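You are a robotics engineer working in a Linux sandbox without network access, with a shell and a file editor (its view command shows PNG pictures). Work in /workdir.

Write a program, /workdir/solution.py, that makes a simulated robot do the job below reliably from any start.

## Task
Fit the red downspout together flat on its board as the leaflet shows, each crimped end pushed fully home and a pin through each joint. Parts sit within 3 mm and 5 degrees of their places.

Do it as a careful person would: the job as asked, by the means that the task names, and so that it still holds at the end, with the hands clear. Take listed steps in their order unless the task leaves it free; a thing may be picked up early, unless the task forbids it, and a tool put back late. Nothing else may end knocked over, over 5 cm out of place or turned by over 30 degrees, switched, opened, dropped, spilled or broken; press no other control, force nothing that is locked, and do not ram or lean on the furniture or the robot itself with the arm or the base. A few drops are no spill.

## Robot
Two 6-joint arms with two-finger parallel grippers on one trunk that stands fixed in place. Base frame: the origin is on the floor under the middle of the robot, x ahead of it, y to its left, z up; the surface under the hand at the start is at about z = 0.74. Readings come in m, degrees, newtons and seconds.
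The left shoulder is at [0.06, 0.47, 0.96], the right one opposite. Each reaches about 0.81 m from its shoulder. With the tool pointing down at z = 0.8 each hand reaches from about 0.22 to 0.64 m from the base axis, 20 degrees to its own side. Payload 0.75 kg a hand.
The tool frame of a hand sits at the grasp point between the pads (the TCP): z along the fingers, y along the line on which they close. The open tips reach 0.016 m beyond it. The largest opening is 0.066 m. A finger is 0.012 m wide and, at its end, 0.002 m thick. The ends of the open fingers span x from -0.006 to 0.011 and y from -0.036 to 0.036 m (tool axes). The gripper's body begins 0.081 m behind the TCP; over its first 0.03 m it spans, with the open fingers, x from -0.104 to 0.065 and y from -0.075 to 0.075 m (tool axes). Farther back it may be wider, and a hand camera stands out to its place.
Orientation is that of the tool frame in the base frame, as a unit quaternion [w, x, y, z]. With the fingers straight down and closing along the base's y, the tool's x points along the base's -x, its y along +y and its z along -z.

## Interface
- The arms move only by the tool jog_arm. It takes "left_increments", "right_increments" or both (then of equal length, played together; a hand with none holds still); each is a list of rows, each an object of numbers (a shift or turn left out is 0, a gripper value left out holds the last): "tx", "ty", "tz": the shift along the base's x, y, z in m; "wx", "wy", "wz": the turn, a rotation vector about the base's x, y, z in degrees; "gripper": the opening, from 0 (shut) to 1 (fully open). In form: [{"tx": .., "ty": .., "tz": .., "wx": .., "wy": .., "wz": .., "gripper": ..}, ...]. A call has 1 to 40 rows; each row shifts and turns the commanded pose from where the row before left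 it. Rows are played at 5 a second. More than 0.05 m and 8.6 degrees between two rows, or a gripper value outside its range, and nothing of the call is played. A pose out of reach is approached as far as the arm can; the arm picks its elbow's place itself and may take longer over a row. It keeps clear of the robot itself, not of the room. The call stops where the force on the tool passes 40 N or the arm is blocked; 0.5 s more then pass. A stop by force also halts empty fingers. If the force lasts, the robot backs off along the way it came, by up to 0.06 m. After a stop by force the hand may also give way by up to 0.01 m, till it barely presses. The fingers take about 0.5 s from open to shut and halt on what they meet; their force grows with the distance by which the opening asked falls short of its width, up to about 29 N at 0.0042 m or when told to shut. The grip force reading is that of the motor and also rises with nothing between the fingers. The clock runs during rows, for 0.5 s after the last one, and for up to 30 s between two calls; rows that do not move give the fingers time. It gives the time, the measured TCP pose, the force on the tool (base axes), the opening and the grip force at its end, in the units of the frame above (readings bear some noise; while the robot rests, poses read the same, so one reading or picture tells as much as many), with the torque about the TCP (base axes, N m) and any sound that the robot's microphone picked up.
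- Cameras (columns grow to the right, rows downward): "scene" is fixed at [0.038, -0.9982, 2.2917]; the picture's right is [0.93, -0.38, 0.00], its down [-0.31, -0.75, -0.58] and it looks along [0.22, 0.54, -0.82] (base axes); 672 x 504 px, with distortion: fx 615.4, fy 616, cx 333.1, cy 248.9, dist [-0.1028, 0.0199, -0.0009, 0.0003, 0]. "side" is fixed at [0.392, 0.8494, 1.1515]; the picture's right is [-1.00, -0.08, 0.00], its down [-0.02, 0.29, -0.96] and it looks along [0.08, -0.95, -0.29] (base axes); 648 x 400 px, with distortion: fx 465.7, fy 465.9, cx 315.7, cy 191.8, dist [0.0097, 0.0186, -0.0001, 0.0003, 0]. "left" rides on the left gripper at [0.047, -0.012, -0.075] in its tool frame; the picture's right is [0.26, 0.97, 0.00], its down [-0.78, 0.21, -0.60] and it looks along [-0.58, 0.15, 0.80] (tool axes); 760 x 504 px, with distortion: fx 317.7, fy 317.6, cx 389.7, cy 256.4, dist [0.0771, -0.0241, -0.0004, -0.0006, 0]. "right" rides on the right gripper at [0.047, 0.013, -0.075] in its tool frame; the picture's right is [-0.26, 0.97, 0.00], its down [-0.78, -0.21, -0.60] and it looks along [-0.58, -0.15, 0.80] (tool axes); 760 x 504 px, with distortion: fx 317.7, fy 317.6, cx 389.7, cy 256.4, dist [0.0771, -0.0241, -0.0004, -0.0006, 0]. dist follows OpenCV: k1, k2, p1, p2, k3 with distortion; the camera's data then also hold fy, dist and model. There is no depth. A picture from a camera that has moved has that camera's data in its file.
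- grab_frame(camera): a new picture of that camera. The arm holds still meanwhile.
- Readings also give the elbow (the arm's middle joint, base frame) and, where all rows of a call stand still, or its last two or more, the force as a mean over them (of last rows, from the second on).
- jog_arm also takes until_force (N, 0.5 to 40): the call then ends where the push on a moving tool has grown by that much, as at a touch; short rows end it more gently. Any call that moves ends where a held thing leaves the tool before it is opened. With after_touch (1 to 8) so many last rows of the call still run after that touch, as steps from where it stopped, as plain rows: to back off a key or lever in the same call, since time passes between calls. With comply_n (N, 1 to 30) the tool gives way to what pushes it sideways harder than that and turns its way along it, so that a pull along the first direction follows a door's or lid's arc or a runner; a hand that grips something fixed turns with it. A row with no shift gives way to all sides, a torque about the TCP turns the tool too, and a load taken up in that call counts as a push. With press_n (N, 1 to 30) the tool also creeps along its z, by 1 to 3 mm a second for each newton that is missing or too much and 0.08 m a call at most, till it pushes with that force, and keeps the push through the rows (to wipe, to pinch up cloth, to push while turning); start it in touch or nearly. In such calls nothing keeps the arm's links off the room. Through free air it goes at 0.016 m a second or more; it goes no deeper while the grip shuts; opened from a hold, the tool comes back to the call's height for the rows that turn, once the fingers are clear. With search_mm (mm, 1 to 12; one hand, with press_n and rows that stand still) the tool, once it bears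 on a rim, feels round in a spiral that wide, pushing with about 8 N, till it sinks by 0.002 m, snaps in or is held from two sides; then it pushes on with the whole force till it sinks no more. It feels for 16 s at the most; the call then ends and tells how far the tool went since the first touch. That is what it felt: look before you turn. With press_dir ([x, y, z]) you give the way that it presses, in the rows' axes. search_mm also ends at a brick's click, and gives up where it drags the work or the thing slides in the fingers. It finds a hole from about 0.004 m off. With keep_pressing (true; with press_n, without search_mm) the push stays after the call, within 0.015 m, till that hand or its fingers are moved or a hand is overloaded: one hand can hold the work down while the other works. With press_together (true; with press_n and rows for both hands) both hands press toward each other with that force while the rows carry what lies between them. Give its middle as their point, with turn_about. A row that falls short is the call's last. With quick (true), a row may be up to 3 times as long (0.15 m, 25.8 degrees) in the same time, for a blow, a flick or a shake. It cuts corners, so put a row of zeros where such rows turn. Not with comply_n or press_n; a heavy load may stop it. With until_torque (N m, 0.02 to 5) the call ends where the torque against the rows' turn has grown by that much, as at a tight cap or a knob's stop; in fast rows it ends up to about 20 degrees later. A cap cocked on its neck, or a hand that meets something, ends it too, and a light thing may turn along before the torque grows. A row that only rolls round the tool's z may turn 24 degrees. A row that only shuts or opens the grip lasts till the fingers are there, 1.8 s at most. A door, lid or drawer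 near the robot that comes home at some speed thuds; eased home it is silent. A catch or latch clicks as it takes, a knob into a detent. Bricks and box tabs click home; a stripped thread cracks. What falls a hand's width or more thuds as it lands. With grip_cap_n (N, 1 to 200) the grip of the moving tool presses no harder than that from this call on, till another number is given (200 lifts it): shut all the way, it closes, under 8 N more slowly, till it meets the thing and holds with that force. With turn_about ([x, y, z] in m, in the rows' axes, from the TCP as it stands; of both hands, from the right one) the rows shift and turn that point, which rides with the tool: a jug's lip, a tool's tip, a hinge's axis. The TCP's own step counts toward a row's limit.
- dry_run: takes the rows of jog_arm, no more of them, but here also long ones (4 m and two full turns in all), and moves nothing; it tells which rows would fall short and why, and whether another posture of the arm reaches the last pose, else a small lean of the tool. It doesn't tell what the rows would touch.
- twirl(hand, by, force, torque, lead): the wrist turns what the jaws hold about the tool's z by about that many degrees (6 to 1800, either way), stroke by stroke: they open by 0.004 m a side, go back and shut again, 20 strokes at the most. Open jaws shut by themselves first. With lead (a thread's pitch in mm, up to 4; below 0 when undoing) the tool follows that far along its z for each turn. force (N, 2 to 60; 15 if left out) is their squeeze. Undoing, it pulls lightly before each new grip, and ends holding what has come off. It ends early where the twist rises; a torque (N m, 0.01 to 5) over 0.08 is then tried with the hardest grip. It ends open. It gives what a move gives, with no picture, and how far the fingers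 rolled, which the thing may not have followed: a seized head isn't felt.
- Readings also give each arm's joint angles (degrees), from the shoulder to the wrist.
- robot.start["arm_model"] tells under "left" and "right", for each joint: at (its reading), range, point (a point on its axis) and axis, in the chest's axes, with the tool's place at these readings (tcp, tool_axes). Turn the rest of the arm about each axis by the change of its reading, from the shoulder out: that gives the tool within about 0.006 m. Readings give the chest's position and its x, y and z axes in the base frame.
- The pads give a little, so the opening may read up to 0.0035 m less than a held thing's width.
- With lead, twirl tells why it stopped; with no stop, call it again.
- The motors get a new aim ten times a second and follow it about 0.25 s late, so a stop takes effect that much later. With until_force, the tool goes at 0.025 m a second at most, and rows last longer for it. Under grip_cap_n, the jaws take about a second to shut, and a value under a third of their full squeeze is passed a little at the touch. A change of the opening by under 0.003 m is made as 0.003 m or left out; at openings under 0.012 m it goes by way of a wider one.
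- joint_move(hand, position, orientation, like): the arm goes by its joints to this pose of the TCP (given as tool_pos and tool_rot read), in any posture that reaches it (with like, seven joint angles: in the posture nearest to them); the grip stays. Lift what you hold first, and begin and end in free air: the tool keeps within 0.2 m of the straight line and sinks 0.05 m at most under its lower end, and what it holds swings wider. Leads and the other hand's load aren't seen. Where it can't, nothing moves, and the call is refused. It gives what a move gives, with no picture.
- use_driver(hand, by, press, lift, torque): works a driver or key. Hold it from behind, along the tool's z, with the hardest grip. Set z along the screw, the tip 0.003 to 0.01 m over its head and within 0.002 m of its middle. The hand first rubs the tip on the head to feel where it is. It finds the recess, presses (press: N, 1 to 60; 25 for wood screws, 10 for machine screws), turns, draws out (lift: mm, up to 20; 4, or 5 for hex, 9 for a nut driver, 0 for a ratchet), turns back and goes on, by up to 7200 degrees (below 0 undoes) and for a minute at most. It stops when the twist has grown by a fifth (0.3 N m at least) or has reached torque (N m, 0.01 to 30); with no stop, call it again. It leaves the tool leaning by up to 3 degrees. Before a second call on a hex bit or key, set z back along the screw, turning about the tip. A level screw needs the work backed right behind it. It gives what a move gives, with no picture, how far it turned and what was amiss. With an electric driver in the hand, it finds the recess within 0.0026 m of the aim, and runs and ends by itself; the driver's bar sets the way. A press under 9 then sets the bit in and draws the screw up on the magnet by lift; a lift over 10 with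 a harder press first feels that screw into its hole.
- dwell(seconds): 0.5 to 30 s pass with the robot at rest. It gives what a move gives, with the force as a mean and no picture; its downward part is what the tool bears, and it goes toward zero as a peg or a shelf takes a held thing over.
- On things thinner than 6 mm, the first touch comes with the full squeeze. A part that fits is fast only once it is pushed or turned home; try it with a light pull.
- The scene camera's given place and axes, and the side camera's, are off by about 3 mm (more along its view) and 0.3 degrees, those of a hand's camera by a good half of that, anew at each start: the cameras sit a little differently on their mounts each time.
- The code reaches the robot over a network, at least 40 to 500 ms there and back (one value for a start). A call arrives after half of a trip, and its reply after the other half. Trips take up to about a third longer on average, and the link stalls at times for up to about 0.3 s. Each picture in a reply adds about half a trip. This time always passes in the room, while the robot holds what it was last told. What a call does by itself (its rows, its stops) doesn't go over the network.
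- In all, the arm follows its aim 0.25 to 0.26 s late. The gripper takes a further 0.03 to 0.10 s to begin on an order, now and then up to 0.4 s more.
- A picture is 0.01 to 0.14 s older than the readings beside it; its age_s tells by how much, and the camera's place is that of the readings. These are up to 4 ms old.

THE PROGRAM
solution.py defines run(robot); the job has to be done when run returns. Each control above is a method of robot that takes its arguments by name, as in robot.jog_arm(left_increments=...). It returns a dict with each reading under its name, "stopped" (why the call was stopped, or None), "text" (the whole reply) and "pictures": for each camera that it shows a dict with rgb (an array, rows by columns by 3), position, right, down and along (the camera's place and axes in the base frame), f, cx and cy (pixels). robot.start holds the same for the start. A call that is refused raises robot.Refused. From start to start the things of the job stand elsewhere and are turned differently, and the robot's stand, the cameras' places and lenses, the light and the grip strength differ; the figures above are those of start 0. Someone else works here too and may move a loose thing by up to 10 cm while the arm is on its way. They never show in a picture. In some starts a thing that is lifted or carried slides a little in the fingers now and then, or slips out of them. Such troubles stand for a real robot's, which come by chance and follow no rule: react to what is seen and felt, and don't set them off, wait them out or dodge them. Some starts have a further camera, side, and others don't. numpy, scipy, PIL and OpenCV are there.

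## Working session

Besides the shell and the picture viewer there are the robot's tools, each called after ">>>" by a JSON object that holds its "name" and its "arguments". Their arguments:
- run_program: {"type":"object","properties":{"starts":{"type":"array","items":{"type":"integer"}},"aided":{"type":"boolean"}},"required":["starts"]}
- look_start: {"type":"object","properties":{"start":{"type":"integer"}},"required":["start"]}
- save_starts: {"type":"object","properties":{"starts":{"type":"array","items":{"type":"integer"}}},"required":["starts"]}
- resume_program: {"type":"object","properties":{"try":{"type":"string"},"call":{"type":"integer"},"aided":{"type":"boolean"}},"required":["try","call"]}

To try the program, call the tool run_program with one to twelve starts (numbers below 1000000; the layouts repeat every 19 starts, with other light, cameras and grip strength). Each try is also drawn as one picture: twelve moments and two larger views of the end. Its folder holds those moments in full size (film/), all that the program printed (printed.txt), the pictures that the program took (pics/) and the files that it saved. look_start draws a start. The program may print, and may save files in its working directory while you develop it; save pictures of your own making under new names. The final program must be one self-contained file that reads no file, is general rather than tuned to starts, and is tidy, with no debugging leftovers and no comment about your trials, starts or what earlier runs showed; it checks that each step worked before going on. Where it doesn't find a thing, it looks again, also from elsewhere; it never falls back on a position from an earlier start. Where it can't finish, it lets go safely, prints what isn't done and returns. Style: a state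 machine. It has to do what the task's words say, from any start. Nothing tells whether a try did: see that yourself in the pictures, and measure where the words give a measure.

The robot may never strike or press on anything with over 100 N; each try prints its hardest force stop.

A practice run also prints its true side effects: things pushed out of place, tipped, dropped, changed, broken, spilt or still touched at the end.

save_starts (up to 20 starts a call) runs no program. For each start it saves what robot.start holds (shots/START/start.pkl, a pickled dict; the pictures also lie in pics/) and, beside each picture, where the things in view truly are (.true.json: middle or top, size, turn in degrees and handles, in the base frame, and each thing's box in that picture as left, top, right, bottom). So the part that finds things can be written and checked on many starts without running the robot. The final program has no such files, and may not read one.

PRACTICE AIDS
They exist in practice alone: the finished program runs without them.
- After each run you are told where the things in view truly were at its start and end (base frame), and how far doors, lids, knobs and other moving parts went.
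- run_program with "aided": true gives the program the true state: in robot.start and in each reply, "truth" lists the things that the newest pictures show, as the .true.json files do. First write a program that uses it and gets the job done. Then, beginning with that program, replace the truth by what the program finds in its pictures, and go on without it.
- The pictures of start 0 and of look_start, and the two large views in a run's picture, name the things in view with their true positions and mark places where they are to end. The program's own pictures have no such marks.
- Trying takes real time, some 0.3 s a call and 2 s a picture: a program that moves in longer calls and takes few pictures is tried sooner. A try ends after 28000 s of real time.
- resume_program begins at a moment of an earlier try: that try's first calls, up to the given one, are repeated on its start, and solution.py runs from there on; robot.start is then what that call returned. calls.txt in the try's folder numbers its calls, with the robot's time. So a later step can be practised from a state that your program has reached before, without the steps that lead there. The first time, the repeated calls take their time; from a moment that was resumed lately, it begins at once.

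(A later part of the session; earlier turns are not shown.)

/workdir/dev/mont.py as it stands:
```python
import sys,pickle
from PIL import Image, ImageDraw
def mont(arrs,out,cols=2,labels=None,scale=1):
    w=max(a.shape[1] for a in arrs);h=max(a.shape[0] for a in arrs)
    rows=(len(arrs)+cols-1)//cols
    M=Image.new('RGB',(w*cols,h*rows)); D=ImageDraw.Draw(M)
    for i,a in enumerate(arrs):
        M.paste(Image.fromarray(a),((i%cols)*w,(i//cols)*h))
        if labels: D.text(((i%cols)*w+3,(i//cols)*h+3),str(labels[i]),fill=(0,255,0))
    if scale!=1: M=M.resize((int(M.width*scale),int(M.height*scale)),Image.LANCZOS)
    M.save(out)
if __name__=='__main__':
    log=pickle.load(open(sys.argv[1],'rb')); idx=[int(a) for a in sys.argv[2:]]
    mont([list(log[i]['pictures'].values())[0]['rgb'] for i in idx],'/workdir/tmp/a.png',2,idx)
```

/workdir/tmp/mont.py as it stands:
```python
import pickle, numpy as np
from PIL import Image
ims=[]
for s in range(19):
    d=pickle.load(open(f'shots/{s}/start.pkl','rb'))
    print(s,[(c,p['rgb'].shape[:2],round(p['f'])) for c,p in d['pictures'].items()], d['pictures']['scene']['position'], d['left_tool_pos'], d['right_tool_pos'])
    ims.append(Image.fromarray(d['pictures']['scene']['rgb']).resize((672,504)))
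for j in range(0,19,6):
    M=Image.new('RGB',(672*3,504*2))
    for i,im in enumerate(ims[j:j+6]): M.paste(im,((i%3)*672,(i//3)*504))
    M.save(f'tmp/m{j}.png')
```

```bash
cd /workdir; cat src/h_moves.py
```

```text
# ---------------------------------------------------------------- planning

class Carry:
    """A hand takes a thing and brings it through some places, at a lift."""

    def __init__(self, hand, thing, grasp, places, lift, cost):
        self.hand, self.thing, self.grasp, self.places, self.lift, self.cost = hand, thing, grasp, places, lift, cost

    def passes(self, world):
        """Whether the move is clear of the things of a world."""
        ends = [reach_cost(self.hand, self.thing, self.places[0], self.grasp, world, False),
                reach_cost(self.hand, self.thing, self.places[-1], self.grasp, world, False),
                pose_cost(self.hand, tool_poses(self.grasp.pose, self.places, self.lift), self.grasp.width, world)]
        return np.isfinite(ends).all() and world.room(self.thing, self.places, self.lift).min() > 0.008


def track(thing, stops):
    """Places a few centimetres or degrees apart, on which a thing's middle goes straight from stop to stop."""
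    middles = [compose(stop, thing.middle) for stop in stops]
    places = [stops[0]]
    for a, b in zip(middles, middles[1:]):
        count = 1 + int(max(norm(b[:2] - a[:2]) / 0.015, abs(b[2] - a[2]) / 8))
        places += [compose(a + (b - a) * (k + 1) / count, -thing.middle) for k in range(count)]
    return np.array(places)


def tracks(thing, start, goal, world):
    """Ways for a thing between two places that are clear of all others, with their lifts and costs, the low ones first."""
    turn = wrap(goal[2] - start[2])
    ends = [np.r_[goal[:2], start[2] + t] for t in (turn, turn - 360 * np.sign(turn)) if abs(t) < 250]
    margin = min(0.012, world.room(thing, [start, goal], CARRY_LIFTS[0]).min() - 0.001)
    a, b = to_world(start, thing.middle), to_world(goal, thing.middle)
    detours = sorted(itertools.product([0.5, 0.15, 0.85], [0, -0.04, 0.04, -0.08, 0.08, -0.13, 0.13], [0, -0.06, 0.06], [0.5, 0, 1]),
                     key=lambda d: np.hypot(d[1], d[2]))
    for lift, extra, ways in ((CARRY_LIFTS[0], 0, detours), (CARRY_LIFTS[1], 3, detours[:1])):
        for end in ends:
            found = 0
            for share, dx, dy, turned in ways:
                via = compose(a + (b - a) * share + [dx, dy, start[2] + (end[2] - start[2]) * turned], -thing.middle)
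                places = track(thing, [start, via, end])
                if world.room(thing, places, lift).min() > margin and min(
                        on_board(world.board, compose(p, thing.middle)) for p in places) > 0.02:
                    yield places, lift, extra + 5 * np.hypot(dx, dy)
                    found += 1
                    if found == 4:
                        break


def plan_carry(hands, thing, goal, world, taking=None):
    """The best way to bring a thing to a goal in one grasp, or None. taking keeps each hand's costs at the start."""
    world, taking, best = world.without(thing), {} if taking is None else taking, None
    usable = []
    for hand in hands if world.room(thing, thing.place) > -0.004 else ():       # not while it sticks in another part
        if hand not in taking:
            grasps = grasps_of(hand, thing)
            cost = grasps.cost + reach_cost(hand, thing, thing.place, grasps, world)
            taking[hand] = grasps[np.isfinite(cost)], cost[np.isfinite(cost)]
        grasps, cost = taking[hand]
        cost = cost + reach_cost(hand, thing, goal, grasps, world, False)
        order = np.argsort(cost)[:min(12, np.isfinite(cost).sum())]
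        if len(order):
            usable.append((hand, grasps[order], cost[order]))
    for places, lift, extra in tracks(thing, thing.place, goal, world) if usable else ():
        if best and best.cost < extra + 1 + min(cost[0] for _, _, cost in usable):
            break
        for hand, grasps, cost in usable:
            total = extra + cost + 0.5 * pose_cost(hand, tool_poses(grasps.pose, places, lift), grasps.width, world)
            k = total.argmin()
            if total[k] < (best.cost if best else np.inf):
                best = Carry(hand, thing, grasps[[k]], places, lift, total[k])
    return best


def plan_push(hands, part, start, goal, world, crimp_first, riders=()):
    """The best way to slide a part into a joint, or None. The fingers guide it best on the stretch that goes first.
    Riders are the parts that hang on it and go along."""
    world, best = world.without(part), None
    leading = along(part.station(part.length * crimp_first)[2])
    for hand in hands:
        grasps = part_grasps(hand, part)
        cost = grasps.cost + 4 * np.abs(grasps.pose[1][..., 1] @ leading)
        cost += reach_cost(hand, part, start, grasps, world) + reach_cost(hand, part, goal, grasps, world.without(*riders))
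        if cost.min() < (best.cost if best else np.inf):
            best = Carry(hand, part, grasps[[cost.argmin()]], np.array([start, goal]), 0.0, cost.min())
    return best


def free_places(thing, world, reserved, yaw):
    """Places where a thing can be put aside, clear of the reserved things too; those near it and near the yaw first."""
    x, y, turn = combinations(np.arange(-0.14, 0.13, 0.025), np.arange(-0.4, 0.41, 0.025), np.arange(0, 360, 20))
    middles = to_world(world.board, np.c_[x, y, turn])
    places = middles - np.c_[apply(rot_z(turn), thing.middle)[:, :2], 0 * turn]
    far = norm(middles[:, :2] - to_world(thing.place, thing.middle)[:2])
    places = places[np.argsort(far + np.abs(wrap(turn - yaw)) * 0.0005)]
    world = world.without(thing).plus(*reserved)
    tight = []
    for some in np.array_split(places, 40):
        room = world.room(thing, some)
        tight += [place for place in some[(room > 0.014) & (room <= 0.028)]]
        yield from (place for place in some[room > 0.028] if world.holds(thing, place) > 0.015)
    yield from (place for place in tight if world.holds(thing, place) > 0.005)


def plan_aside(hands, thing, world, reserved, suits, yaw=None, tries=250):
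    """A move of a thing to a free place that suits, or None."""
    taking, best, left = {}, None, tries
    for place in free_places(thing, world, reserved, thing.place[2] if yaw is None else yaw):
        if len(taking) == len(hands) and not any(len(cost) for _, cost in taking.values()) or left <= 0:
            break
        left -= 0.1
        worth = suits(place)
        if np.isfinite(worth):
            move = plan_carry(hands, thing, place, world, taking)
            left -= 1
            if move and (best is None or move.cost + worth < best[0]):
                best, left = (move.cost + worth, move), min(left, 8)


def plan_fetch(hands, thing, goal, world):
    """A move that brings a thing to a goal, or to a place from which a second move does. None if there is none."""
    move = plan_carry(hands, thing, goal, world)
    rest = world.without(thing)
    giving = [(hand, grasps_of(hand, thing)) for hand in hands]
    giving = [(hand, grasps[np.isfinite(reach_cost(hand, thing, goal, grasps, rest, False))]) for hand, grasps in giving]
    if move and move.lift == CARRY_LIFTS[0] or not any(len(grasps.cost) for _, grasps in giving):
        return move

    def suits(place):
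        if not any(np.isfinite(reach_cost(hand, thing, place, grasps, rest)).any() for hand, grasps in giving):
            return np.inf
        onward = plan_carry(hands, thing.at(place), goal, rest)
        return onward.cost if onward else np.inf

    return move or plan_aside(hands, thing, world, [], suits, goal[2])


def pin_poses(grasp, hole, yaws, depths):
    """The tool's poses with a pin in this grasp upright over a hole, for each yaw (rows) and depth of its tip (columns)."""
    upright = rot_z(np.asarray(yaws, float))[:, None] @ rot_y(90) @ rot(0, 180)
    tip = hole - UP * np.reshape(depths, (-1, 1))
    return tip + upright @ (grasp[0] - [PIN_BODY / 2 + PIN_SHANK, 0, PIN_Z]), upright @ grasp[1] + np.zeros((len(tip), 1, 1))


def plan_drive(hand, part, grasp, world):
    """The cost and yaw of the best way to push a pin in this grasp into a part's hole."""
    yaws = np.arange(0, 360, 6)
    poses = pin_poses(grasp, part.hole(), yaws, [PIN_SHANK - 0.003, 0, -0.035])
    cost = pose_cost(hand, poses, PIN_OPENING, world) + np.nan_to_num(hand.joints(poses)[:, 1, 4]) / 25
    return cost.min(), yaws[cost.argmin()]


def drive_costs(hand, part, world):
    """What pinning a part's hole costs in each of the driving grasps."""
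    costs = {lean: plan_drive(hand, part, (p, r), world)[0] for lean, p, r in zip(DRIVING_GRASPS.lean, *DRIVING_GRASPS.pose)}
    return DRIVING_GRASPS.cost + [costs[lean] for lean in DRIVING_GRASPS.lean]


class Planner:
    """Decides on the next move from where the things are."""

    def __init__(self, hands, board, parts, pins):
        self.hands, self.parts, self.pins = hands, parts, pins
        self.world = World(board, parts + pins)

    def joined(self, moving, fixed):
        """Whether the crimp is in its mouth, or the two are lined up for it."""
        gap, offset, kink = seam(self.parts, moving, fixed)
        play = np.clip(gap, 0, CRIMP) / CRIMP
        return -0.006 < gap < LINE_UP + 0.02 and abs(offset) < 0.005 + 0.004 * play and abs(kink) < 7 + 10 * play

    def fitted(self, moving, fixed):
        return self.parts[max(moving, fixed)].pinned or self.joined(moving, fixed) and seam(self.parts, moving, fixed)[0] < ENTERED

    def built(self):
        """The steps that are done as far as a crimp in its mouth."""
        return list(itertools.takewhile(lambda step: self.fitted(*step), STEPS))

    def loose(self):
        fast = [ANCHOR] + [moving for moving, _ in self.built()]
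        return [part for i, part in enumerate(self.parts) if i not in fast] + self.pins

    def workable(self, anchor):
        """Whether the downspout fits on the board round the long pipe at this place, with its joints and holes in reach."""
        final, lined_up = assembly(self.parts, anchor)
        bare = World(self.world.board, [])
        if any(bare.holds(p, p.place) < 0.002 or bare.room(p, p.place) < 0.003 for p in final + lined_up):
            return False
        pushes = (plan_push(self.hands, p, p.place, final[i].place, bare, i < ANCHOR) for p, (i, _) in zip(lined_up, STEPS))
        holes = (min(drive_costs(hand, final[i], bare).min() for hand in self.hands) for i in PIN_ORDER)
        return all(pushes) and all(np.isfinite(cost) for cost in holes)

    def site(self, thing):
        """The parts, lined up and fitted, that go in before a thing is needed."""
        final, lined_up = assembly(self.parts, self.parts[ANCHOR].place)
        order = [moving for moving, _ in STEPS]
        count = next((k for k, i in enumerate(order) if self.parts[i] is thing), len(order))
        return [final[i] for i in [ANCHOR] + order[:count]] + lined_up[len(self.built()):count]

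    def making_way(self, plan, thing, depth=2):
        """The first move of a plan (a function of the world), or else a move of something that is in its way."""
        moves = plan(self.world)
        if moves or not depth:
            return moves and moves[0]
        loose = [t for t in self.loose() if t is not thing]
        moves = plan(self.world.without(*loose))
        for other in loose if moves else ():
            if any(not m.passes(World(self.world.board, [other])) for m in moves):
                move = self.put_aside(other, moves, depth - 1)
                if move:
                    return move
        return None

    def put_aside(self, thing, moves=(), depth=1, hands=None, dearest=np.inf):
        """A move that takes a thing off the site and out of the way of some moves; a pin is laid ready for use."""
        reserved = self.site(thing) + [m.thing.at(m.places[-1]) for m in moves]
        later = self.world.without(thing, *self.parts).plus(*reserved)

        def suits(place):
            if not all(m.passes(World(self.world.board, [thing.at(place)])) for m in moves):
                return np.inf
            if isinstance(thing, Part):
                return min(reach_cost(h, thing, place, part_grasps(h, thing), later).min() for h in self.hands)
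            costs = np.array([reach_cost(h, thing, place, DRIVING_GRASPS[[0]], later).min() for h in hands or self.hands])
            return costs.min() + 0.7 * np.isinf(costs).sum() if costs.min() < 1.5 else np.inf

        def plan(world):
            move = plan_aside(self.hands, thing, world, reserved, suits)
            return [move] if move and move.cost < dearest else None

        return self.making_way(plan, thing, depth)

    def lay_anchor(self):
        """A move of the long pipe towards a place where the downspout can be built."""
        pipe = self.parts[ANCHOR]
        x, y = combinations(np.arange(0.135, 0.07, -0.01), np.arange(-0.02, 0.12, 0.02))
        places = [compose(self.world.board, [a, b, -90]) for a, b in zip(x, y)]
        bare = World(self.world.board, [pipe])
        for goal in sorted(places, key=lambda p: norm(p[:2] - pipe.place[:2])):
            if plan_push(self.hands, pipe, goal, goal, bare, True) and self.workable(goal):
                def plan(world):
                    move = plan_fetch(self.hands, pipe, goal, world) if world.without(pipe).room(pipe, goal) > 0.008 else None
                    return move and [move]

                move = self.making_way(plan, pipe)
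                if move:
                    return move
        return None

    def clear_pin(self):
        """A move for a pin that lies where the downspout is built, or that would be harder to take once it is."""
        final, lined_up = assembly(self.parts, self.parts[ANCHOR].place)
        coming = [final[moving] for moving, _ in STEPS[len(self.built()):]] + lined_up[len(self.built()):]
        done = World(self.world.board, final)
        for pin in self.pins:
            later = min((PIN_GRASPS.cost + reach_cost(hand, pin, pin.place, PIN_GRASPS, done)).min() for hand in self.hands)
            if min(part.distance(to_world(pin.place, pin.hull)).min() for part in coming) < 0.008:
                later = np.inf
            for depth in (0, 1) if later > 3 else (0,) if later > 1.2 else ():
                move = self.put_aside(pin, depth=depth, dearest=later - 0.5)
                if move:
                    return move
        return None

    def fit(self, moving, fixed):
        """The next move towards fitting a part: a Carry without lift pushes it home."""
        part, goal = self.parts[moving], home(self.parts, moving, fixed)
        start = part.place if self.joined(moving, fixed) else home(self.parts, moving, fixed, LINE_UP)
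        swept = np.concatenate([to_world(place, part.hull) for place in track(part, [start, np.r_[goal[:2], start[2]]])])
        swept = swept[self.parts[fixed].distance(swept) > 0.004]
        riders = [p for i, p in enumerate(self.parts) if (i - moving) * (moving - fixed) > 0 and p not in self.loose()]

        def plan(world):
            others = World(world.board, [t for t in self.loose() if t in world.things and t is not part])
            push = plan_push(self.hands, part, start, goal, world, moving < fixed, riders)
            if not push or others.clearance(swept).min() < 0.006:
                return None
            if start is part.place:
                return [push]
            fetch = plan_fetch(self.hands, part, start, world)
            return fetch and [fetch, push]

        return self.making_way(plan, part)

    def pin(self, index):
        """For a part's hole: a hand, a pin and a grasp to drive it with, or else a move that lays a pin ready."""
        part, best = self.parts[index], (np.inf, None)
        drives = {hand: drive_costs(hand, part, self.world) for hand in self.hands}
        for (hand, drive), pin in itertools.product(drives.items(), self.pins):
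            cost = drive + reach_cost(hand, pin, pin.place, DRIVING_GRASPS, self.world.without(pin))
            if cost.min() < best[0]:
                best = cost.min(), (hand, pin, DRIVING_GRASPS[[cost.argmin()]])
        able = sorted((hand for hand in self.hands if np.isfinite(drives[hand].min())), key=lambda h: drives[h].min())
        if not able or best[0] < drives[able[0]].min() + 2.5:
            return best[1]
        pins = sorted(self.pins, key=lambda pin: norm(pin.place[:2] - able[0].shoulder[:2]))
        move = next(filter(None, (self.put_aside(pin, hands=able[:1]) for pin in pins)), best[1])
        return move or next(filter(None, (self.put_aside(pin) for pin in pins)), None)
```

```bash
cd /workdir; head -c 29000 src/j_job.py
```

```text
# ---------------------------------------------------------------- the job

# Poses for a look round, given for the left hand: x, y, z, yaw, lean, roll.
PARK = (0.28, 0.52, 1.05, 0, 0, 0)
SURVEY = [(0.34, 0.42, 1.06, 0, 0, 0), (0.50, 0.44, 1.04, 0, 0, 0), (0.55, 0.28, 0.95, -60, 22, 35),
          (0.48, 0.16, 1.04, -20, 5, 20), (0.34, 0.14, 1.06, -20, 0, 20), (0.32, 0.16, 0.93, -45, 35, 0),
          (0.44, 0.04, 0.94, -48, 12, -70), (0.46, 0.10, 0.93, 10, 18, 100), (0.50, 0.22, 0.94, -30, -18, 0),
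          (0.27, 0.20, 1.05, -30, -8, 30), (0.27, 0.42, 1.05, 0, -8, 0)]
PIN_COUNT = len(STEPS)
SEAT = PIN_SHANK - (TOP_Z - HOLE_Z)         # how far below the hole the tip of a seated pin is
# Where a pin is tried in its first, second and third go at a hole: how far beyond it and beside it.
FEELS = [[(0, 0), (0, 0), (-0.003, 0)], [(0, 0), (0.003, 0), (-0.005, 0)], [(0, 0), (0, 0.0025), (0, -0.0025)]]
GLIDE = 0.0008                              # how far over the board a part is pushed along
MOST_TROUBLES, MOST_MOVES, MOST_PUSHES = 12, 110, 6


class State(enum.Enum):
    SURVEY = 'look round and find everything'
    DECIDE = 'choose the next step'
    CARRY = 'bring a part or a pin to another place'
    PUSH = 'push a crimp home'
    MEASURE = 'look closely at a joint'
    PIN = 'put a pin through a joint'
    INSPECT = 'look over the finished work'
    RECOVER = 'let go after a step that failed'
    LEAVE = 'take the hands away and report'
    END = 'nothing more'


def pose_at(grasp, place, lift=0.0):
    """The tool's pose in one grasp of a thing at a place."""
    p, r = tool_poses(grasp, place, lift)
    return p[0, 0], r[0, 0]


class Job:
    """The state machine: each state is a method that does its step, checks it and returns the next state."""

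    def __init__(self, robot):
        self.robot = robot
        self.hands = [Hand(side, robot) for side in SIDES]
        self.out = list(self.hands)             # hands that are not parked
        self.board, self.parts, self.pins = None, make_kit(), []
        self.move = self.step = self.hold = None
        self.built = []                         # the joints that have been made
        self.gaps = {}                          # those measured since a part was last touched
        self.pushes, self.stalled = collections.Counter(), collections.Counter()
        self.driven, self.troubles, self.moves = [], [], 0
        self.inspected = self.recovering = False

    def run(self):
        state = State.SURVEY
        while state is not State.END:
            try:
                state = getattr(self, state.name.lower())()
            except (Trouble, self.robot.Refused) as trouble:
                self.troubles.append(str(trouble))
                state = State.RECOVER if state is not State.LEAVE else State.END

    @property
    def world(self):
        return World(self.board, [part for part in self.parts if part.place is not None] + self.pins)

    @property
    def planner(self):
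        return Planner(self.hands, self.board, self.parts, self.pins)

    # -------- going about

    def park(self, hand):
        goal = hand.joints(hand.own_pose(*PARK))
        hand.swing([goal] if self.board is None else route(hand, goal, self.world))
        self.out.remove(hand)

    def bring_out(self, hand):
        """Only one hand is over the board at a time."""
        for other in [h for h in self.out if h is not hand]:
            self.park(other)
        self.out = [hand]

    def travel(self, hand, goal, opening, world=None):
        world = world or self.world
        if hand.leeway(goal) < -2:
            raise Trouble(f'the {hand.side} hand does not reach there')
        self.bring_out(hand)
        if opening != hand.opening:
            ends, cost = exits(hand, hand.goal, world)
            if len(ends) and headroom(hand, hand.pose, hand.opening) < 0:
                hand.swing([ends[cost.argmin()]])
            hand.grip(opening)
        hand.swing(route(hand, goal, world))

    def look_at(self, hand, spots, weights, count):
        views = []
        for q in viewpoints(hand, spots, weights, self.world, count):
            self.travel(hand, q, FULL_OPENING)
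            views.append(hand.look())
        return views

    def nearest_hand(self, spot):
        return min(self.hands, key=lambda hand: norm(hand.shoulder - spot) - 0.03 * (hand in self.out))

    # -------- keeping track of things

    def refit(self, part, views, reach):
        """Brings a part's place up to date if the views show enough of it. Returns whether its hole or pin bears that out."""
        others = [p for p in self.parts if p is not part and p.place is not None]
        place, merit, holes = fit_part(part, part.place, views, others, reach)
        if merit + 40 * holes < -20:
            raise Trouble(f'the {part.name} is not where it was')
        if merit + 40 * holes > 30:
            part.place = place
        return holes > 0 or part.pinned

    def refind(self, pin, views):
        for reach in (0.005, 0.018):
            found = fit_pin(views, pin.place, reach, self.parts)
            if found and norm(found[1][:2] - pin.place[:2]) < reach - 0.001 and all(
                    norm(found[1][:2] - other.place[:2]) > 0.01 for other in self.pins if other is not pin):
                pin.place = found[1]
                return
        raise Trouble('a pin is not where it was')

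    def observe(self, views, things, reach=0.006):
        """Brings the places of some things up to date, and makes sure that nothing else in sight has moved."""
        for part in [t for t in things if isinstance(t, Part)]:
            self.refit(part, views, reach)
        if any(at_odds(view, self.board, self.parts) for view in views):
            raise Trouble('a part is not where it was')
        for pin in self.pins:
            if pin in things or any(astray(view, pin, self.parts) for view in views):
                self.refind(pin, views)

    def study(self, hand, parts):
        """Looks closely at some parts, most of all at their holes."""
        spots = [to_world(p.place, p.points([-0.036, 0.036], TOP_Z - 0.01, 0.025)) for p in parts]
        weights = [np.full(len(s), 1 / len(s)) for s in spots] + [np.full(len(parts), 0.7)]
        views = self.look_at(hand, np.concatenate(spots + [[p.hole() for p in parts]]), np.concatenate(weights), 1 + len(parts))
        for part in parts:
            if not views or not self.refit(part, views, 0.012):
                views += self.look_at(self.nearest_hand(part.hole()), part.hole()[None], np.ones(1), 2)
                if not views or not self.refit(part, views, 0.012):
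                    raise Trouble(f'the hole in the {part.name} is not where it should be')
        self.observe(views, parts, 0.004)
        return views

    def note_standing_pins(self, views, parts):
        for part in parts:
            votes = [vote for vote in (pin_stands(view, part) for view in views) if vote is not None]
            if votes:
                part.pinned = bool(np.mean(votes) > 0.4)

    def trace_chain(self, views):
        """Follows the joined parts from the long pipe on; a push may have shoved them. Returns those found."""
        pipe = self.parts[ANCHOR]
        for shifts in (np.outer(np.arange(-4, 5), [0, 0.025, 0]), np.outer(np.arange(-6, 7), [0.016, 0, 0])):
            pipe.place, there = best_fit(pipe, [compose(pipe.place, shift) for shift in shifts], views, [])
        known = [pipe] * bool(there)
        for moving, fixed in [step for step in STEPS if self.pushes[step]]:
            part, gaps = self.parts[moving], (0,) if self.parts[max(moving, fixed)].pinned else (0, 0.014, 0.028, 0.042)
            if self.parts[fixed] in known:
                guesses = [home(self.parts, moving, fixed, gap) for gap in gaps] + [part.place] * (part.place is not None)
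                part.place, there = best_fit(part, guesses, views, known)
                known += [part] * bool(there)
        return known

    def locate(self, views):
        """Finds the parts and pins in some views. Returns whether all of them are there."""
        known = self.trace_chain(views) if self.pushes[STEPS[0]] and self.parts[ANCHOR].place is not None else []
        missing = [part for part in self.parts if part not in known]
        for part in missing:
            part.place = None
        search_parts(missing, views, self.board, known)
        if any(part.place is None for part in self.parts):
            return False
        final = assembly(self.parts, self.parts[ANCHOR].place)[0]
        (a, a_home), (b, b_home) = [(self.parts[i], final[i].place) for i in (2, 4)]
        if norm((a.place - a_home)[:2]) + norm((b.place - b_home)[:2]) > norm((b.place - a_home)[:2]) + norm((a.place - b_home)[:2]):
            a.place, b.place = b.place, a.place
        self.note_standing_pins(views, self.driven)
        lying = PIN_COUNT - sum(part.pinned for part in self.parts)
        self.pins = [Pin(place) for place in find_pins(views, self.board, self.parts)[:lying]]
        return len(self.pins) == lying

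    # -------- taking and letting go

    def take(self, hand, thing, grasp):
        """Looks at a thing, comes down round it and shuts the fingers.

        Returns the grasp as it came about, or None if the thing lies otherwise than was planned for."""
        planned, taking, is_pin = compose(thing.place, thing.middle), grasp.taking(), isinstance(thing, Pin)
        self.travel(hand, hand.joints(pose_at(taking, thing.place, thing.hover)), grasp.opening[0])
        self.observe([hand.look()], [thing])
        off = relative(planned, compose(thing.place, thing.middle))
        if norm(off[:2]) > 0.003 or abs(off[2]) > 5:
            return None
        self.hold = hand, thing, grasp, None
        over, close, down = (pose_at(taking, thing.place, lift) for lift in (thing.hover, thing.skim, -0.003 * is_pin))
        hand.run_up(over, close, down, 0.0015)
        hand.learn(0.6)
        hand.line([down], 0.04, steady=True)
        if hand.miss()[2] < -0.009:
            raise Trouble(f'the fingers met something on their way round the {thing.name}')
        hand.grip(0)
        self.check_grip()
        p, r = hand.pose
        across = np.r_[r[:2, 1], 0] / norm(r[:2, 1])
        slide = p - pose_at(taking, thing.place)[0]
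        slide -= across * (slide @ across)
        if is_pin:
            slide[2] = (FINGERTIP @ grasp.pose[1][0].T)[:, 2].min() - (FINGERTIP @ r.T)[:, 2].min()
        back = rot_z(heading(grasp.pose[1][0][:, 1]) - heading(across))
        held = grasp.pose[0] + back @ slide, (back @ r)[None]
        self.hold = hand, thing, grasp, held
        return held

    def check_grip(self):
        hand, thing, grasp, _ = self.hold
        if not -0.0045 < hand.width - grasp.width[0] < 0.003:
            raise Trouble(f'the {thing.name} is not properly between the fingers')

    def held_place(self):
        """Where the hand has what it holds."""
        (p, r), held = self.hold[0].pose, self.hold[3]
        yaw = heading(r[:, 1]) - heading(held[1][0, :, 1])
        return np.r_[(p - rot_z(yaw) @ held[0][0])[:2], yaw]

    def release(self):
        hand, thing, grasp, _ = self.hold
        hand.relax()
        hand.grip(grasp.opening[0])
        self.hold, hand.load = None, np.zeros((0, 4))
        hand.shift(UP * thing.hover, 0.05)

    def set_down(self, place):
        hand, thing, _, held = self.hold
        over, close, down = (pose_at(held, place, lift) for lift in (0.02, 0.008, -0.001))
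        hand.run_up(over, close, down, 0.002, 2)
        hand.learn(0.6)
        hand.line([down], 0.03, steady=True)
        thing.place = self.held_place()
        self.release()

    def put_back(self):
        """Lays a held pin down where it was taken."""
        hand, pin, _, held = self.hold
        self.travel(hand, hand.joints(pose_at(held, pin.place, pin.hover)), 0, self.world.without(pin))
        self.set_down(pin.place)

    # -------- joining

    def ajar(self, step, next_to_pin):
        """Whether a joint may stand too far open."""
        if step not in self.gaps:
            return next_to_pin or seam(self.parts, *step)[0] > 0.0055
        allowed = 0.0025 if not next_to_pin else 0.0005 if self.stalled[step] else 0.0012
        return self.gaps[step] > allowed and self.pushes[step] < MOST_PUSHES

    def slide_home(self, moving, fixed, shut):
        """Lines the held part up and slides it in short steps until its seam comes to shut, where the joint is closed."""
        hand, part, _, held = self.hold
        part.place = self.held_place()
        gap, offset, _ = seam(self.parts, moving, fixed) - [shut, 0, 0]
        offset *= gap < ENTERED

        def pose(back, lift=GLIDE):
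            return pose_at(held, home(self.parts, moving, fixed, shut + back, offset), lift)

        if gap < ENTERED:
            hand.way = 0.7 * np.sign(hand.joints(pose(gap - 0.01)) - hand.joints(pose(gap)))
        else:
            start, gap = max(gap, LINE_UP), CRIMP + 0.003
            for lift, tries in ((0.004, 1), (GLIDE, 3)):
                hand.run_up(pose(start, lift), pose(gap, lift), pose(0, lift), 0.001, tries)
        unloaded = hand.bias.copy()
        for _ in range(8):
            gap = max(gap - 0.008, -0.001)
            hand.line([pose(gap)], 0.025, steady=True)
            part.place = self.held_place()
            if seam(self.parts, moving, fixed)[0] < shut - 0.0003:
                break
            hand.learn(0.6)
        hand.bias = unloaded

    # -------- pinning

    def aim_pin(self, part, body, tip, rotation, feel):
        """Looks at the held pin and at a hole, and brings the tip just over it. Returns the tip and the spot aimed at."""
        hand, hole = self.hold[0], part.hole()
        self.check_grip()
        view, axis = hand.look(), (tip - body) / norm(tip - body)
        slide = slide_in_hand(view, body, axis)
        if not abs(slide) < 0.006:
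            raise Trouble('the pin has slid in the fingers')
        tip, hole = tip + slide * axis, (find_hole(view, part, part.place) or [hole])[0]
        target = hole + rot_z(heading(rotation[:, 2])) @ [feel[0] - 0.0005, feel[1], 0] - 0.0006 * along(part.place[2])
        hand.run_up(*[(target + UP * lift - rotation @ tip, rotation) for lift in (0.017, 0.005, -SEAT)], 0.002)
        hand.trim(tip, target, 0.0008)
        return tip, target

    def sink_pin(self, part, tip, target):
        """Lowers the held pin with a light push. If it stalls, its tip is steered to the side where the crimp's hole
        lies when a joint stands a little open. Returns whether the pin is seated."""
        hand, stalls = self.hold[0], 0
        for _ in range(9):
            now, goal = (p + r @ tip - target for p, r in (hand.pose, hand.true_pose(hand.goal)))
            blocked = now[2] - goal[2] > 0.003
            stalls += blocked
            if blocked and -now[2] > SEAT - 0.0035 or stalls > 3:
                break
            steer = (-0.001 * stalls * along(part.place[2]) - now) * blocked
            hand.shift(np.r_[steer[:2], max(now[2] - 0.0075, -SEAT - 0.0045) - goal[2]], 0.025)
        return -now[2] > SEAT - 0.0035

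    # -------- the states

    def survey(self):
        for hand in list(self.out):
            self.park(hand)
        views = []
        for turn in (0, 25, -25):
            for hand in self.hands:
                if hand.opening != FULL_OPENING:
                    hand.grip(FULL_OPENING)
                self.out = [hand]
                for x, y, z, yaw, lean, roll in SURVEY:
                    q = hand.joints(hand.own_pose(x - abs(turn) * 0.0008, y + turn * 0.0016, z, yaw, lean, roll + turn))
                    if hand.leeway(q) > 0:
                        hand.swing([q])
                        views.append(hand.look())
                hand.swing([hand.joints(hand.own_pose(*PARK))])
                self.out = []
            if self.board is None:
                agree = calibrate(self.hands, views) > 12
                tied = [sum(agree[i].any() for i, v in enumerate(views) if v.arm is hand) for hand in self.hands]
                self.board = find_board(views) if min(tied) >= 6 else None
            if self.board is not None and self.locate(views):
                break
        if self.board is None or any(part.place is None for part in self.parts):
            self.troubles.append('not all parts can be found')
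            return State.LEAVE
        self.gaps.clear()
        return State.DECIDE

    def decide(self):
        self.moves += 1
        if self.moves > MOST_MOVES or len(self.troubles) >= MOST_TROUBLES:
            return State.LEAVE
        planner = self.planner
        self.built = built = planner.built()
        bare = [step for index in PIN_ORDER for step in STEPS if max(step) == index and not self.parts[index].pinned]
        for self.step in built:
            if self.step in bare and self.ajar(self.step, built == STEPS and self.step == bare[0]):
                if self.step not in self.gaps:
                    return State.MEASURE
                self.move = planner.fit(*self.step) or planner.fit(*self.step[::-1])
                if self.move:
                    return State.CARRY if self.move.lift else State.PUSH
        if built != STEPS:
            self.step = STEPS[len(built)]
            if self.step not in self.gaps and (self.pushes[self.step] or planner.joined(*self.step)):
                return State.MEASURE
            if planner.joined(*self.step):
                self.move = None
            elif built or planner.workable(self.parts[ANCHOR].place):
                self.move = planner.clear_pin()
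            else:
                self.move = planner.lay_anchor()
            self.move = self.move or planner.fit(*self.step)
        elif bare and self.pins:
            self.step = bare[0]
            self.move = planner.pin(max(self.step))
            if isinstance(self.move, tuple):
                return State.PIN
        else:
            return State.INSPECT
        if not self.move:
            raise Trouble('no way was found to go on')
        return State.CARRY if self.move.lift else State.PUSH

    def carry(self):
        move = self.move
        hand, thing = move.hand, move.thing
        held = self.take(hand, thing, move.grasp)
        if held is None:
            return State.DECIDE
        hand.line([pose_at(held, place, move.lift) for place in move.places] + [pose_at(held, move.places[-1], CARRY_LIFTS[0])], 0.08)
        self.check_grip()
        hand.learn(0.7)
        self.set_down(move.places[-1])
        if isinstance(thing, Pin):
            self.observe([hand.look()], [thing])
            return State.DECIDE
        self.gaps.clear()
        if thing is self.parts[self.step[0]] and self.planner.joined(*self.step):
            return State.MEASURE
        self.study(hand, [thing])
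        return State.DECIDE

    def push(self):
        part, gap = self.move.thing, self.gaps[self.step]
        self.gaps.clear()
        if self.take(self.move.hand, part, self.move.grasp) is None:
            return State.DECIDE
        self.pushes[self.step] += 1
        moving, fixed = self.step if part is self.parts[self.step[0]] else self.step[::-1]
        self.slide_home(moving, fixed, seam(self.parts, moving, fixed)[0] - gap)
        self.check_grip()
        self.release()
        return State.MEASURE

    def measure(self):
        crimp, mouth = (self.parts[i] for i in sorted(self.step))
        views = self.study(self.nearest_hand(mouth.hole()), [crimp, mouth])
        gap = seam(self.parts, *self.step)[0]
        if gap < CRIMP / 2 and self.planner.joined(*self.step):
            place, _ = best_fit(mouth, [mouth.place, compose(mouth.place, [CRIMP, 0, 0])], views, [crimp])
            if norm(place[:2] - mouth.place[:2]) > CRIMP / 2:       # the hole in a bare crimp passed for the one in the mouth
                raise Trouble(f'the crimp has not gone into the {mouth.name}')
            lines = [line for line in (gap_in_view(view, mouth) for view in views) if line is not None]
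            if lines and gap < 0.007:       # the dark line tells narrow gaps best
                gap = np.median(lines) if np.median(lines) < 0.0026 else max(gap, np.median(lines))
        self.gaps[self.step] = gap
        return State.DECIDE

    def pin(self):
        (hand, pin, grasp), part = self.move, self.parts[max(self.step)]
        held = self.take(hand, pin, grasp)
        if held is None:
            return State.DECIDE
        held = held[0][0], held[1][0]
        body, tip = ((np.array([x, 0, PIN_Z]) - held[0]) @ held[1] for x in (0, PIN_BODY / 2 + PIN_SHANK))
        world = self.world.without(pin)
        cost, yaw = plan_drive(hand, part, held, world)
        if np.isinf(cost):
            raise Trouble(f'the hole in the {part.name} is out of reach')
        hand.load = np.array([[*body, 0.009], [*(body + tip) / 2, 0.005], [*tip, 0.004]])
        rotation = pin_poses(held, part.hole(), [yaw], 0)[1][0, 0]
        hand.shift(UP * pin.hover, 0.06)
        self.travel(hand, hand.joints((part.hole() + UP * 0.022 - rotation @ tip, rotation)), 0, world)
        self.gaps.clear()
        for feel in FEELS[self.stalled[self.step] % len(FEELS)]:
            point, target = self.aim_pin(part, body, tip, rotation, feel)
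            if self.sink_pin(part, point, target):
                break
            hand.relax()
            hand.shift(UP * (target[2] + 0.022 - (hand.pose[0] + rotation @ point)[2]), 0.04)
        else:
            self.stalled[self.step] += 1
            self.put_back()
            self.troubles.append(f'the pin does not go through the joint at the {part.name}')
            return State.DECIDE
        self.pins.remove(pin)
        self.driven.append(part)
        part.pinned = True
        self.release()
        self.note_standing_pins([hand.look()], [part])
        if not part.pinned:
            raise Trouble(f'the pin does not stand in the {part.name}')
        return State.DECIDE

    def inspect(self):
        standing = sum(part.pinned for part in self.parts)
        for hand in sorted(self.hands, key=lambda h: h not in self.out):
            parts = [self.parts[i] for i in PIN_ORDER if min(self.hands, key=lambda h: norm(h.shoulder - self.parts[i].hole())) is hand]
            holes = np.array([part.hole() for part in parts])
            views = self.look_at(hand, holes + UP * 0.012, np.ones(len(holes)), 2) if len(holes) else []
            self.observe(views, [])
            self.note_standing_pins(views, parts)
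        if sum(part.pinned for part in self.parts) < standing:
            raise Trouble('a pin has come out')
        self.inspected = True
        return State.LEAVE

    def recover(self):
        if self.hold:
            hand, thing, grasp, held = self.hold
            again, self.recovering = self.recovering, True      # a second trouble here leads straight to letting go
            if held is not None and hand.width > 0.005 and not again:
                if isinstance(thing, Pin):
                    self.put_back()
                else:
                    hand.shift(UP * (held[0][0, 2] - hand.pose[0][2]), 0.03)
            if self.hold:
                self.release()
        self.recovering = False
        return State.SURVEY if len(self.troubles) < MOST_TROUBLES else State.LEAVE

    def leave(self):
        pinned = [self.parts[max(step)].pinned for step in STEPS]
        for step, fast in zip(STEPS, pinned):
            names = ' and '.join('the ' + self.parts[i].name for i in step)
            if step not in self.built:
                print(f'Not done: {names} are not joined.')
            elif not fast:
                print(f'Not done: the joint of {names} has no pin.')
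        if all(pinned) and self.inspected:
            print('Done: all five joints are pushed home and pinned.')
        elif self.troubles:
            print('Last trouble:', self.troubles[-1])
        for hand in list(self.out):
            self.park(hand)
        return State.END


def run(robot):
    Job(robot).run()
```

```bash
cd /workdir; tail -c +29001 src/j_job.py; cat dev/mk.sh; cat dev/lib.py; ls dev
```

```text
#!/bin/bash
# usage: mk.sh [python lines appended]
cd /workdir; cat src/[a-y]_*.py dev/devkit.py dev/trace.py > solution.py; for l in "$@"; do echo "$l" >> solution.py; done; python -m py_compile solution.py
import glob,pickle,json,sys,time
exec(''.join(open(f).read() for f in sorted(glob.glob('/workdir/src/[a-y]_*.py'))))
np.set_printoptions(precision=4,suppress=True,linewidth=200)
sys.path.insert(0,'/workdir/dev')
from mont import mont
from PIL import Image
exec(open('/workdir/dev/devkit.py').read())
def arms_of(f):
    hs,kw=pickle.load(open(f,'rb')); arms={}
    for d in hs: a=Arm(d['side']); a.errors=d['errors']; arms[d['side']]=a
    return arms,kw
def pic(f):
    j=json.load(open(f[:-4]+'.json')); j['rgb']=np.array(Image.open(f).convert('RGB')); j['position']=np.array(j['position']); return j
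def views_of(run,arms):
    return {f.split('/')[-1][:-4]:View(arms[f.split('_')[-1][:-4]],pic(f)) for f in sorted(glob.glob(f'/workdir/runs/{run}/pics/*.png')) if f.split('_')[-1][:-4] in arms and '/000_' not in f}
def show(v,k=2,g=.75): return (255*(cv2.resize(v.rgb,None,fx=k,fy=k,interpolation=cv2.INTER_CUBIC)/255.)**g).astype(np.uint8)
def draw(im,v,P,col=(0,255,255),k=2,r=1):
    for u in v.project(np.array(P).reshape(-1,3)):
        if abs(u).max()<5000: cv2.circle(im,(int(u[0]*k+(k-1)/2+.5),int(u[1]*k+(k-1)/2+.5)),r,col,-1)
def survey(run):
    arms,kw=arms_of(f'/workdir/runs/{run}/rig.pkl'); V=list(views_of(run,arms).values())
    if len(V)==19: V.pop(9)
    for v,(p,a) in zip(V,kw['poses']): v.place,v.axes=p,a
    class R: truth=kw.get('first',kw['truth'])
    return arms,V,things(R,kw['G'])
RUNS=[f'023_start{n}' for n in range(19,29)]
def jobstate(run,call):
    d,hs,ps,pins,out=pickle.load(open(f'/workdir/runs/{run}/job{call}.pkl','rb')); arms={}
    for x in hs: a=Arm(x['side']); a.errors=x['errors']; a.tint=x['tint']; arms[a.side]=a
    kit=make_kit()
    for p,x in zip(kit,ps): p.place,p.pinned=x
    return d,arms,kit,[Pin(p) for p in pins]
import functools
@functools.cache
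def getlog(run): return pickle.load(open(f'/workdir/runs/{run}/log.pkl','rb'))
@functools.cache
def picmap(run):
    """call number -> picture file"""
    log=getlog(run); calls=[n for n,k,kw,r in log if k=='grab_frame']
    fs=sorted(glob.glob(f'/workdir/runs/{run}/pics/*.png'),key=lambda f:int(f.split('/')[-1].split('_')[0]))
    fs=[f for f in fs if '/000_' not in f]
    return dict(zip(calls[::-1],fs[::-1]))
def view_at(run,call,arms):
    f=picmap(run)[call]; sd=f.split('_')[-1][:-4]
    arms[sd].width=[r[sd+'_width'] for n,k,kw,r in getlog(run) if n<call and sd+'_width' in r][-1]
    return View(arms[f.split('_')[-1][:-4]],pic(f))
def offjob(run,call):
    d,arms,kit,pins=jobstate(run,call); j=Job.__new__(Job); j.__dict__.update(d); j.hands=list(arms.values()); j.parts,j.pins=kit,pins; return j,arms
def truth_at(run,a,b,G):
    """things as last told between calls a and b"""
    out=[]
    for n,k,kw,r in pickle.load(open(f'/workdir/runs/{run}/log.pkl','rb')):
        if a<=n<=b and r.get('truth'):
            class R: truth=r['truth']
            for t in things(R,G): out=[o for o in out if not(o['name']==t['name'] and norm(o['p']-t['p'])<.02)]+[t]
    return out
def errs(j,T): return ' '.join('BSALCM'[i]+(str((relative(true_of(p,p.place,T),p.place)*[1e3,1e3,1]).round(1)) if p.place is not None else '-') for i,p in enumerate(j.parts))
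__pycache__
base.py
devkit.py
e1.py
e2.py
ed.py
fitarm.py
fr2.py
fric.py
gaps.py
grain.py
hp.py
hy.py
jl.py
jq.py
kin.py
lay.py
lg.py
lib.py
map.pkl
map0.pkl
meas.py
mk.sh
mont.py
odds.py
pinkit.py
plot.py
pm.py
pushes.py
sh.sh
sim.py
sl.py
t1.py
t2.py
t3.py
t4.py
tp.py
trace.py
vis.py
x1.py
x2.py
x3.py
x4.py
x5.py
x6.py
x7.py
x8.py
x9.py
x_calib.py
x_servo.py
y1.py
y2.py
y3.py
y4.py
```

```bash
cd /workdir; tail -60 solution.py; echo ------; cat dev/trace.py; echo -----; cat dev/devkit.py; ls runs | tail -20
```

```text
import numpy as np,pickle
np.set_printoptions(precision=2,suppress=True,linewidth=220)
def run(robot):
    out={}
    def go(rows):
        r=robot.jog_arm(left_increments=[dict(zip(('tx','ty','tz'),map(float,x))) for x in rows]); return np.r_[np.array(r['left_tool_pos'])*1e3,r['left_force'],r['left_joint angles'],r['time_s']]
    go([[0.02,0,-.025]]*4)
    d=np.array([.6,-.6,-.53])*.001; z=np.zeros(3)
    def app(s,n,still=0): return [[-d*24,z]+[d*(24-s*n)]*(s*n<24)+[d*s]*n+[z]*still]
    T=[('s%g'%s,app(s,n)) for s,n in ((24,1),(8,3),(4,6),(2,12),(1,16),(.5,24))]+[('s8 still6',app(8,3,6)),('s2 still6',app(2,12,6))]
    T+=[('ease',[[-d*24,z]+[d*k for k in(6,5,4,3,2,1.5,1,.7,.5,.3)]]),('still',[[z]*3]),('tiny',[[d*.1]*3]),('one',[[d*1]]),('s8 again',app(8,3))]
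    for name,calls in T:
        R=[]
        for i in range(20):
            for c in calls: r=go(c)
            R.append(r)
        R=np.array(R); out[name]=R; print(name,'mean',R[:,:3].mean(0),'sd',R[:,:3].std(0),'dsd',np.diff(R[:,:3],axis=0).std(0)/1.414,'F',R[:,3:6].mean(0),R[:,3:6].std(0))
        if name in('still','tiny','one'): print((R[:,:3]-R[0,:3]).T.round(1))
    pickle.dump(out,open('out.pkl','wb'))
------
def main(robot):
    resume=RESUME
    T0=robot.truth; t00=time.time()
    class J(Job):
        G=None
        def nm(s,t): return 'p' if isinstance(t,Pin) else 'BSALCM'[s.parts.index(t)]
        def err(s,t):
            if s.G is None or not robot.truth: return ''
            T=things(robot,s.G)
            try: q=min(true_pins(T),key=lambda q:norm(q[:2]-t.place[:2])) if isinstance(t,Pin) else true_of(t,t.place,T)
            except ValueError: return s.nm(t)+'?'
            return s.nm(t)+str((relative(q,t.place)*[1e3,1e3,1]).round(1))
        def observe(s,views,th,reach=.006):
            old=[t.place for t in th]
            try: Job.observe(s,views,th,reach)
            finally: print('     seen',robot.n,*[s.err(t)+' moved'+str((relative(o,t.place)*[1e3,1e3,1]).round(1)) for t,o in zip(th,old)])
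        def sink_pin(s,part,tip,target):
            hand=s.hold[0]; f=lambda:((hand.pose[0]+hand.pose[1]@tip-target)*1e3).round(1); tr=[f()]; old=hand.shift
            def sh(*a): old(*a); tr.append(f())
            hand.shift=sh
            try: ok=Job.sink_pin(s,part,tip,target)
            finally: del hand.shift
            print('       sink',robot.n,ok,'tip',(tip*1e3).round(1),'aim',(to_local(part.place,target)[:2]*1e3-[15,0]).round(1),*tr); return ok
        def slide_home(s,moving,fixed,shut):
            hand,part,_,held=s.hold; old=hand.play; tr=[]; sg=1 if moving<fixed else -1
            nose=np.r_[part.station(part.length*(sg>0))[:2],BOARD_Z]; loc=(nose-held[0][0])@held[1][0]
            def f():
                keep=part.place; part.place=s.held_place(); g=seam(s.parts,moving,fixed); part.place=keep
                tr.append('%.1f/%.1f/%.0f/z%.1f'%((g[0]-shut)*1e3,g[1]*1e3,g[2],((hand.pose[0]+hand.pose[1]@loc)[2]-BOARD_Z)*1e3))
            def pl(r): old(r); f()
            f(); hand.play=pl
            try: Job.slide_home(s,moving,fixed,shut)
            finally: del hand.play; print('       slide',*tr)
        def take(s,hand,thing,grasp):
            held=Job.take(s,hand,thing,grasp)
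            if held is not None: print('     held',robot.n,((held[0]-grasp.pose[0])[0]*1e3).round(1),to_turn(held[1][0]@grasp.pose[1][0].T).round(1),hand.width)
            return held
        def locate(s,views):
            if s.G is None and T0:
                try: s.G=anchor(views,[t for t in T0 if 'board' in t['name']][0])
                except Exception as e: print('no anchor',e)
            ok=Job.locate(s,views); keep=robot.truth
            if not s.moves: robot.truth=T0
            print('  located',ok,*[s.err(t) or s.nm(t) if t.place is not None else s.nm(t)+'-NONE' for t in s.parts+s.pins]); robot.truth=keep
            return ok
        def note_standing_pins(s,views,parts):
            Job.note_standing_pins(s,views,parts)
            if len(s.built)==5: print('     standing',[[int(h) for h in (pin_stands(v,p) for v in views) if h is not None] for p in parts])
        def run(s,state=State.SURVEY):
            while state is not State.END:
                if state is State.DECIDE: s.save()
                else:
                    d=''
                    if state in(State.CARRY,State.PUSH):
                        m=s.move; g=m.grasp; d=f"{s.nm(m.thing)} {m.hand.side} lean{g.lean[0]:.0f} tw{g.twist[0]:.0f} tilt{np.degrees(np.arcsin(g.pose[1][0,2,1])):.0f} w{g.width[0]*1e3:.0f}/{g.opening[0]*1e3:.0f} lift{m.lift} cost{m.cost:.1f} {m.thing.place.round(3)}->{m.places[-1].round(3)}"
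                    if state is State.PIN: d=f"{s.nm(s.parts[max(s.step)])} {s.move[0].side} lean{s.move[2].lean[0]:.0f} tw{s.move[2].twist[0]:.0f} {s.move[1].place.round(3)}"
                    print(f'{robot.n} [{time.time()-t00:.0f}s]',state.name,d,flush=True)
                was=state
                try: state=getattr(s,state.name.lower())()
                except (Trouble,robot.Refused) as e:
                    s.troubles.append(str(e)); print('  !! TROUBLE',robot.n,e,flush=True); state=State.RECOVER if state is not State.LEAVE else State.END
                    if len(s.troubles)>STOP_AT: return
                if was is State.MEASURE: print('     seam',*[s.nm(s.parts[i]) for i in s.step],(seam(s.parts,*s.step)*[1e3,1e3,1]).round(1),'gap %.1f'%(1e3*s.gaps.get(s.step,np.nan)))
        def save(s):
            d={k:v for k,v in s.__dict__.items() if k not in('robot','move','hold','hands','parts','pins','out','driven')}
            pickle.dump((d,[{k:v for k,v in h.__dict__.items() if k!='robot'} for h in s.hands],[(p.place,p.pinned) for p in s.parts],[p.place for p in s.pins],[h in s.out for h in s.hands]),open(f'job{robot.n+N0}.pkl','wb'))
    j=J(robot); N0=0
    if resume:
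        d,hs,ps,pins,out=pickle.load(open(f'/workdir/runs/{resume[0]}/job{resume[1]}.pkl','rb')); j.__dict__.update(d); robot.n=resume[1]; j.troubles=[]; j.gaps=d.get('gaps',d.get('measured'))
        for h,x in zip(j.hands,hs): h.__dict__.update(x)
        for p,x in zip(j.parts,ps): p.place,p.pinned=x
        j.driven=[p for p in j.parts if p.pinned]; j.pins=[Pin(p) for p in pins]; j.out=[h for h,o in zip(j.hands,out) if o]
    j.run(State.DECIDE if resume else State.SURVEY)
    robot.grab_frame(camera='scene')
    if robot.truth:
        T=things(robot,(0,np.zeros(3))); k=make_kit()
        if j.G is not None and all(q.place is not None for q in j.parts):
            for p,q in zip(k,j.parts): p.place=true_of(q,q.place,things(robot,j.G))
            print('TRUE seams',*[(seam(k,*s)*[1e3,1e3,1]).round(1) for s in STEPS])
STOP_AT=2
RESUME=None
-----
import pickle,os,sys,time
np.set_printoptions(precision=4,suppress=True,linewidth=200)
class Spy:
    """counts calls, keeps replies"""
    def __init__(s,robot): s._r=robot; s.start=robot.start; s.Refused=robot.Refused; s.n=0; s.truth=robot.start.get('truth'); s.log=[]
    def __getattr__(s,k):
        f=getattr(s._r,k)
        def g(**kw):
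            r=f(**kw); s.n+=1
            if r.get('truth'): s.truth=r['truth']
            s.log.append((s.n,k,kw,{a:b for a,b in r.items() if a!='pictures'})); s.last=r
            return r
        return g
def anchor(views,board):
    """my world <- true world, by the dev map"""
    sys.path.insert(0,'/workdir/dev'); import grain,__main__; __main__.Map=grain.Map
    m=pickle.load(open('/workdir/dev/map.pkl','rb')); B=(board['centre'][0],board['centre'][1],board['yaw']+90); out=[]
    for v in views:
        c=grain.Cam(dict(rgb=v.rgb,f=v.lens[0,0],fy=v.lens[1,1],cx=v.lens[0,2],cy=v.lens[1,2],dist=v.dist,position=v.place,right=v.axes[:,0],down=v.axes[:,1],along=v.axes[:,2]))
        grain.to_board(c,B); ncc,_=m.search(c,yaws=(-1.5,0,1.5),tilts=(0,),rng=10)
        if ncc<.7: continue
        R=rot_z(B[2])@c.R; t=rot_z(B[2])@c.t+[B[0],B[1],0]; D=v.axes@R.T; o=np.r_[B[:2],.752]
        out.append(np.r_[heading(D[:,0]),(v.place+D@(o-t))[:2]])
    a=np.median(out,0); return a[0],np.r_[a[1:],0]-rot_z(a[0])@[B[0],B[1],0]
def save_rig(rig,name,**kw):
    pickle.dump(([{k:v for k,v in h.__dict__.items() if k!='robot'} for h in rig.hands],kw),open(name,'wb')); print('saved',name,'at call',rig.robot.n)
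def load_rig(robot,name):
    rig=Rig(robot); hs,kw=pickle.load(open(name,'rb'))
    for h,d in zip(rig.hands,hs): h.__dict__.update(d)
    return rig,kw
def say(rig,h,tag=''):
    g=h.true_pose(h.goal); p=h.pose; r=rig.reply
    extra=[l for l in r['text'].split('\n') if not l.startswith(('time_s','left_','right_','chest','left joints allow','right joints allow'))]
    print(rig.robot.n,tag,h.side[0],p[0],'err',((p[0]-g[0])*1e3).round(1),to_turn(p[1]@g[1].T).round(1),'F',h.force.round(1),'w',h.width,r[h.side+'_gripper_force'],r['stopped'] or '',extra or '')
def things(robot,G):
    out=[]
    for t in robot.truth: out.append(dict(t,p=rot_z(G[0])@t['centre']+G[1],a=t.get('yaw',0)+G[0]))
    return out
def scene(rig,names=('pipe','elbow'),cam='scene'):
    rig.robot.grab_frame(camera=cam); print('   truth',rig.robot.n,[(t['name'].replace('red ','')[:5],*t['centre'],t['yaw'],t['tilt']) for t in rig.robot.truth if any(n in t['name'] for n in names)])
def centre_line(kind,s):
    """point and heading at arc length s"""
    if kind==0 or s<.04: return np.array([s,0,0]),0
    a=min(np.degrees((s-.04)/.055),75); e=max(0,s-.04-np.radians(75)*.055)
    return np.array([.04+.055*np.sin(np.radians(a)),kind*.055*(1-np.cos(np.radians(a))),0])+e*along(kind*a),kind*a
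def part(t):
    if 'elbow' in t['name']:
        k=-1 if t['tilt']>90 else 1; m=t['p']-rot_z(t['a'])@[.0652,k*.0366,0]
    else: k=0; m=t['p']-along(t['a'])*t['size'][0]/2
    return k,m,t['a']
EL=.04+np.radians(75)*.055+.025
def run(robot):
    robot=Spy(robot)
    try: main(robot)
    finally: pickle.dump(robot.log,open('log.pkl','wb'))
def fresh_rig(robot,name):
    rig=Rig(robot); hs,kw=pickle.load(open(name,'rb'))
    for h,d in zip(rig.hands,hs): h.errors=d['errors']; h.command=h.aim(h.q,np.zeros(6))
    return rig,kw
def true_places(T):
    out=[]
    for t in T:
        if 'red' in t['name'] and ('pipe' in t['name'] or 'elbow' in t['name']):
            k,m,a=part(t); out.append((k,t['size'][0],np.r_[m[:2],a]))
    return out
def true_of(p,place,T):
    c=[q for k,l,q in true_places(T) if k==p.bend and (k or abs(l-p.length-CRIMP)<.01)]
    return min(c,key=lambda q:np.linalg.norm(q[:2]-place[:2]))
def true_pins(T): return [np.r_[(t['p']-.005*along(t['a']+90))[:2],t['a']+90] for t in T if 'pin' in t['name'] and t['tilt']>45]
028_start105
028_start106
028_start107
028_start108
028_start109
029_start101
030_start109
030_start110
030_start111
030_start112
030_start113
030_start114
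030_start115
030_start116
030_start117
030_start118
031_start113
032_start113
033_start113
033_start117
```

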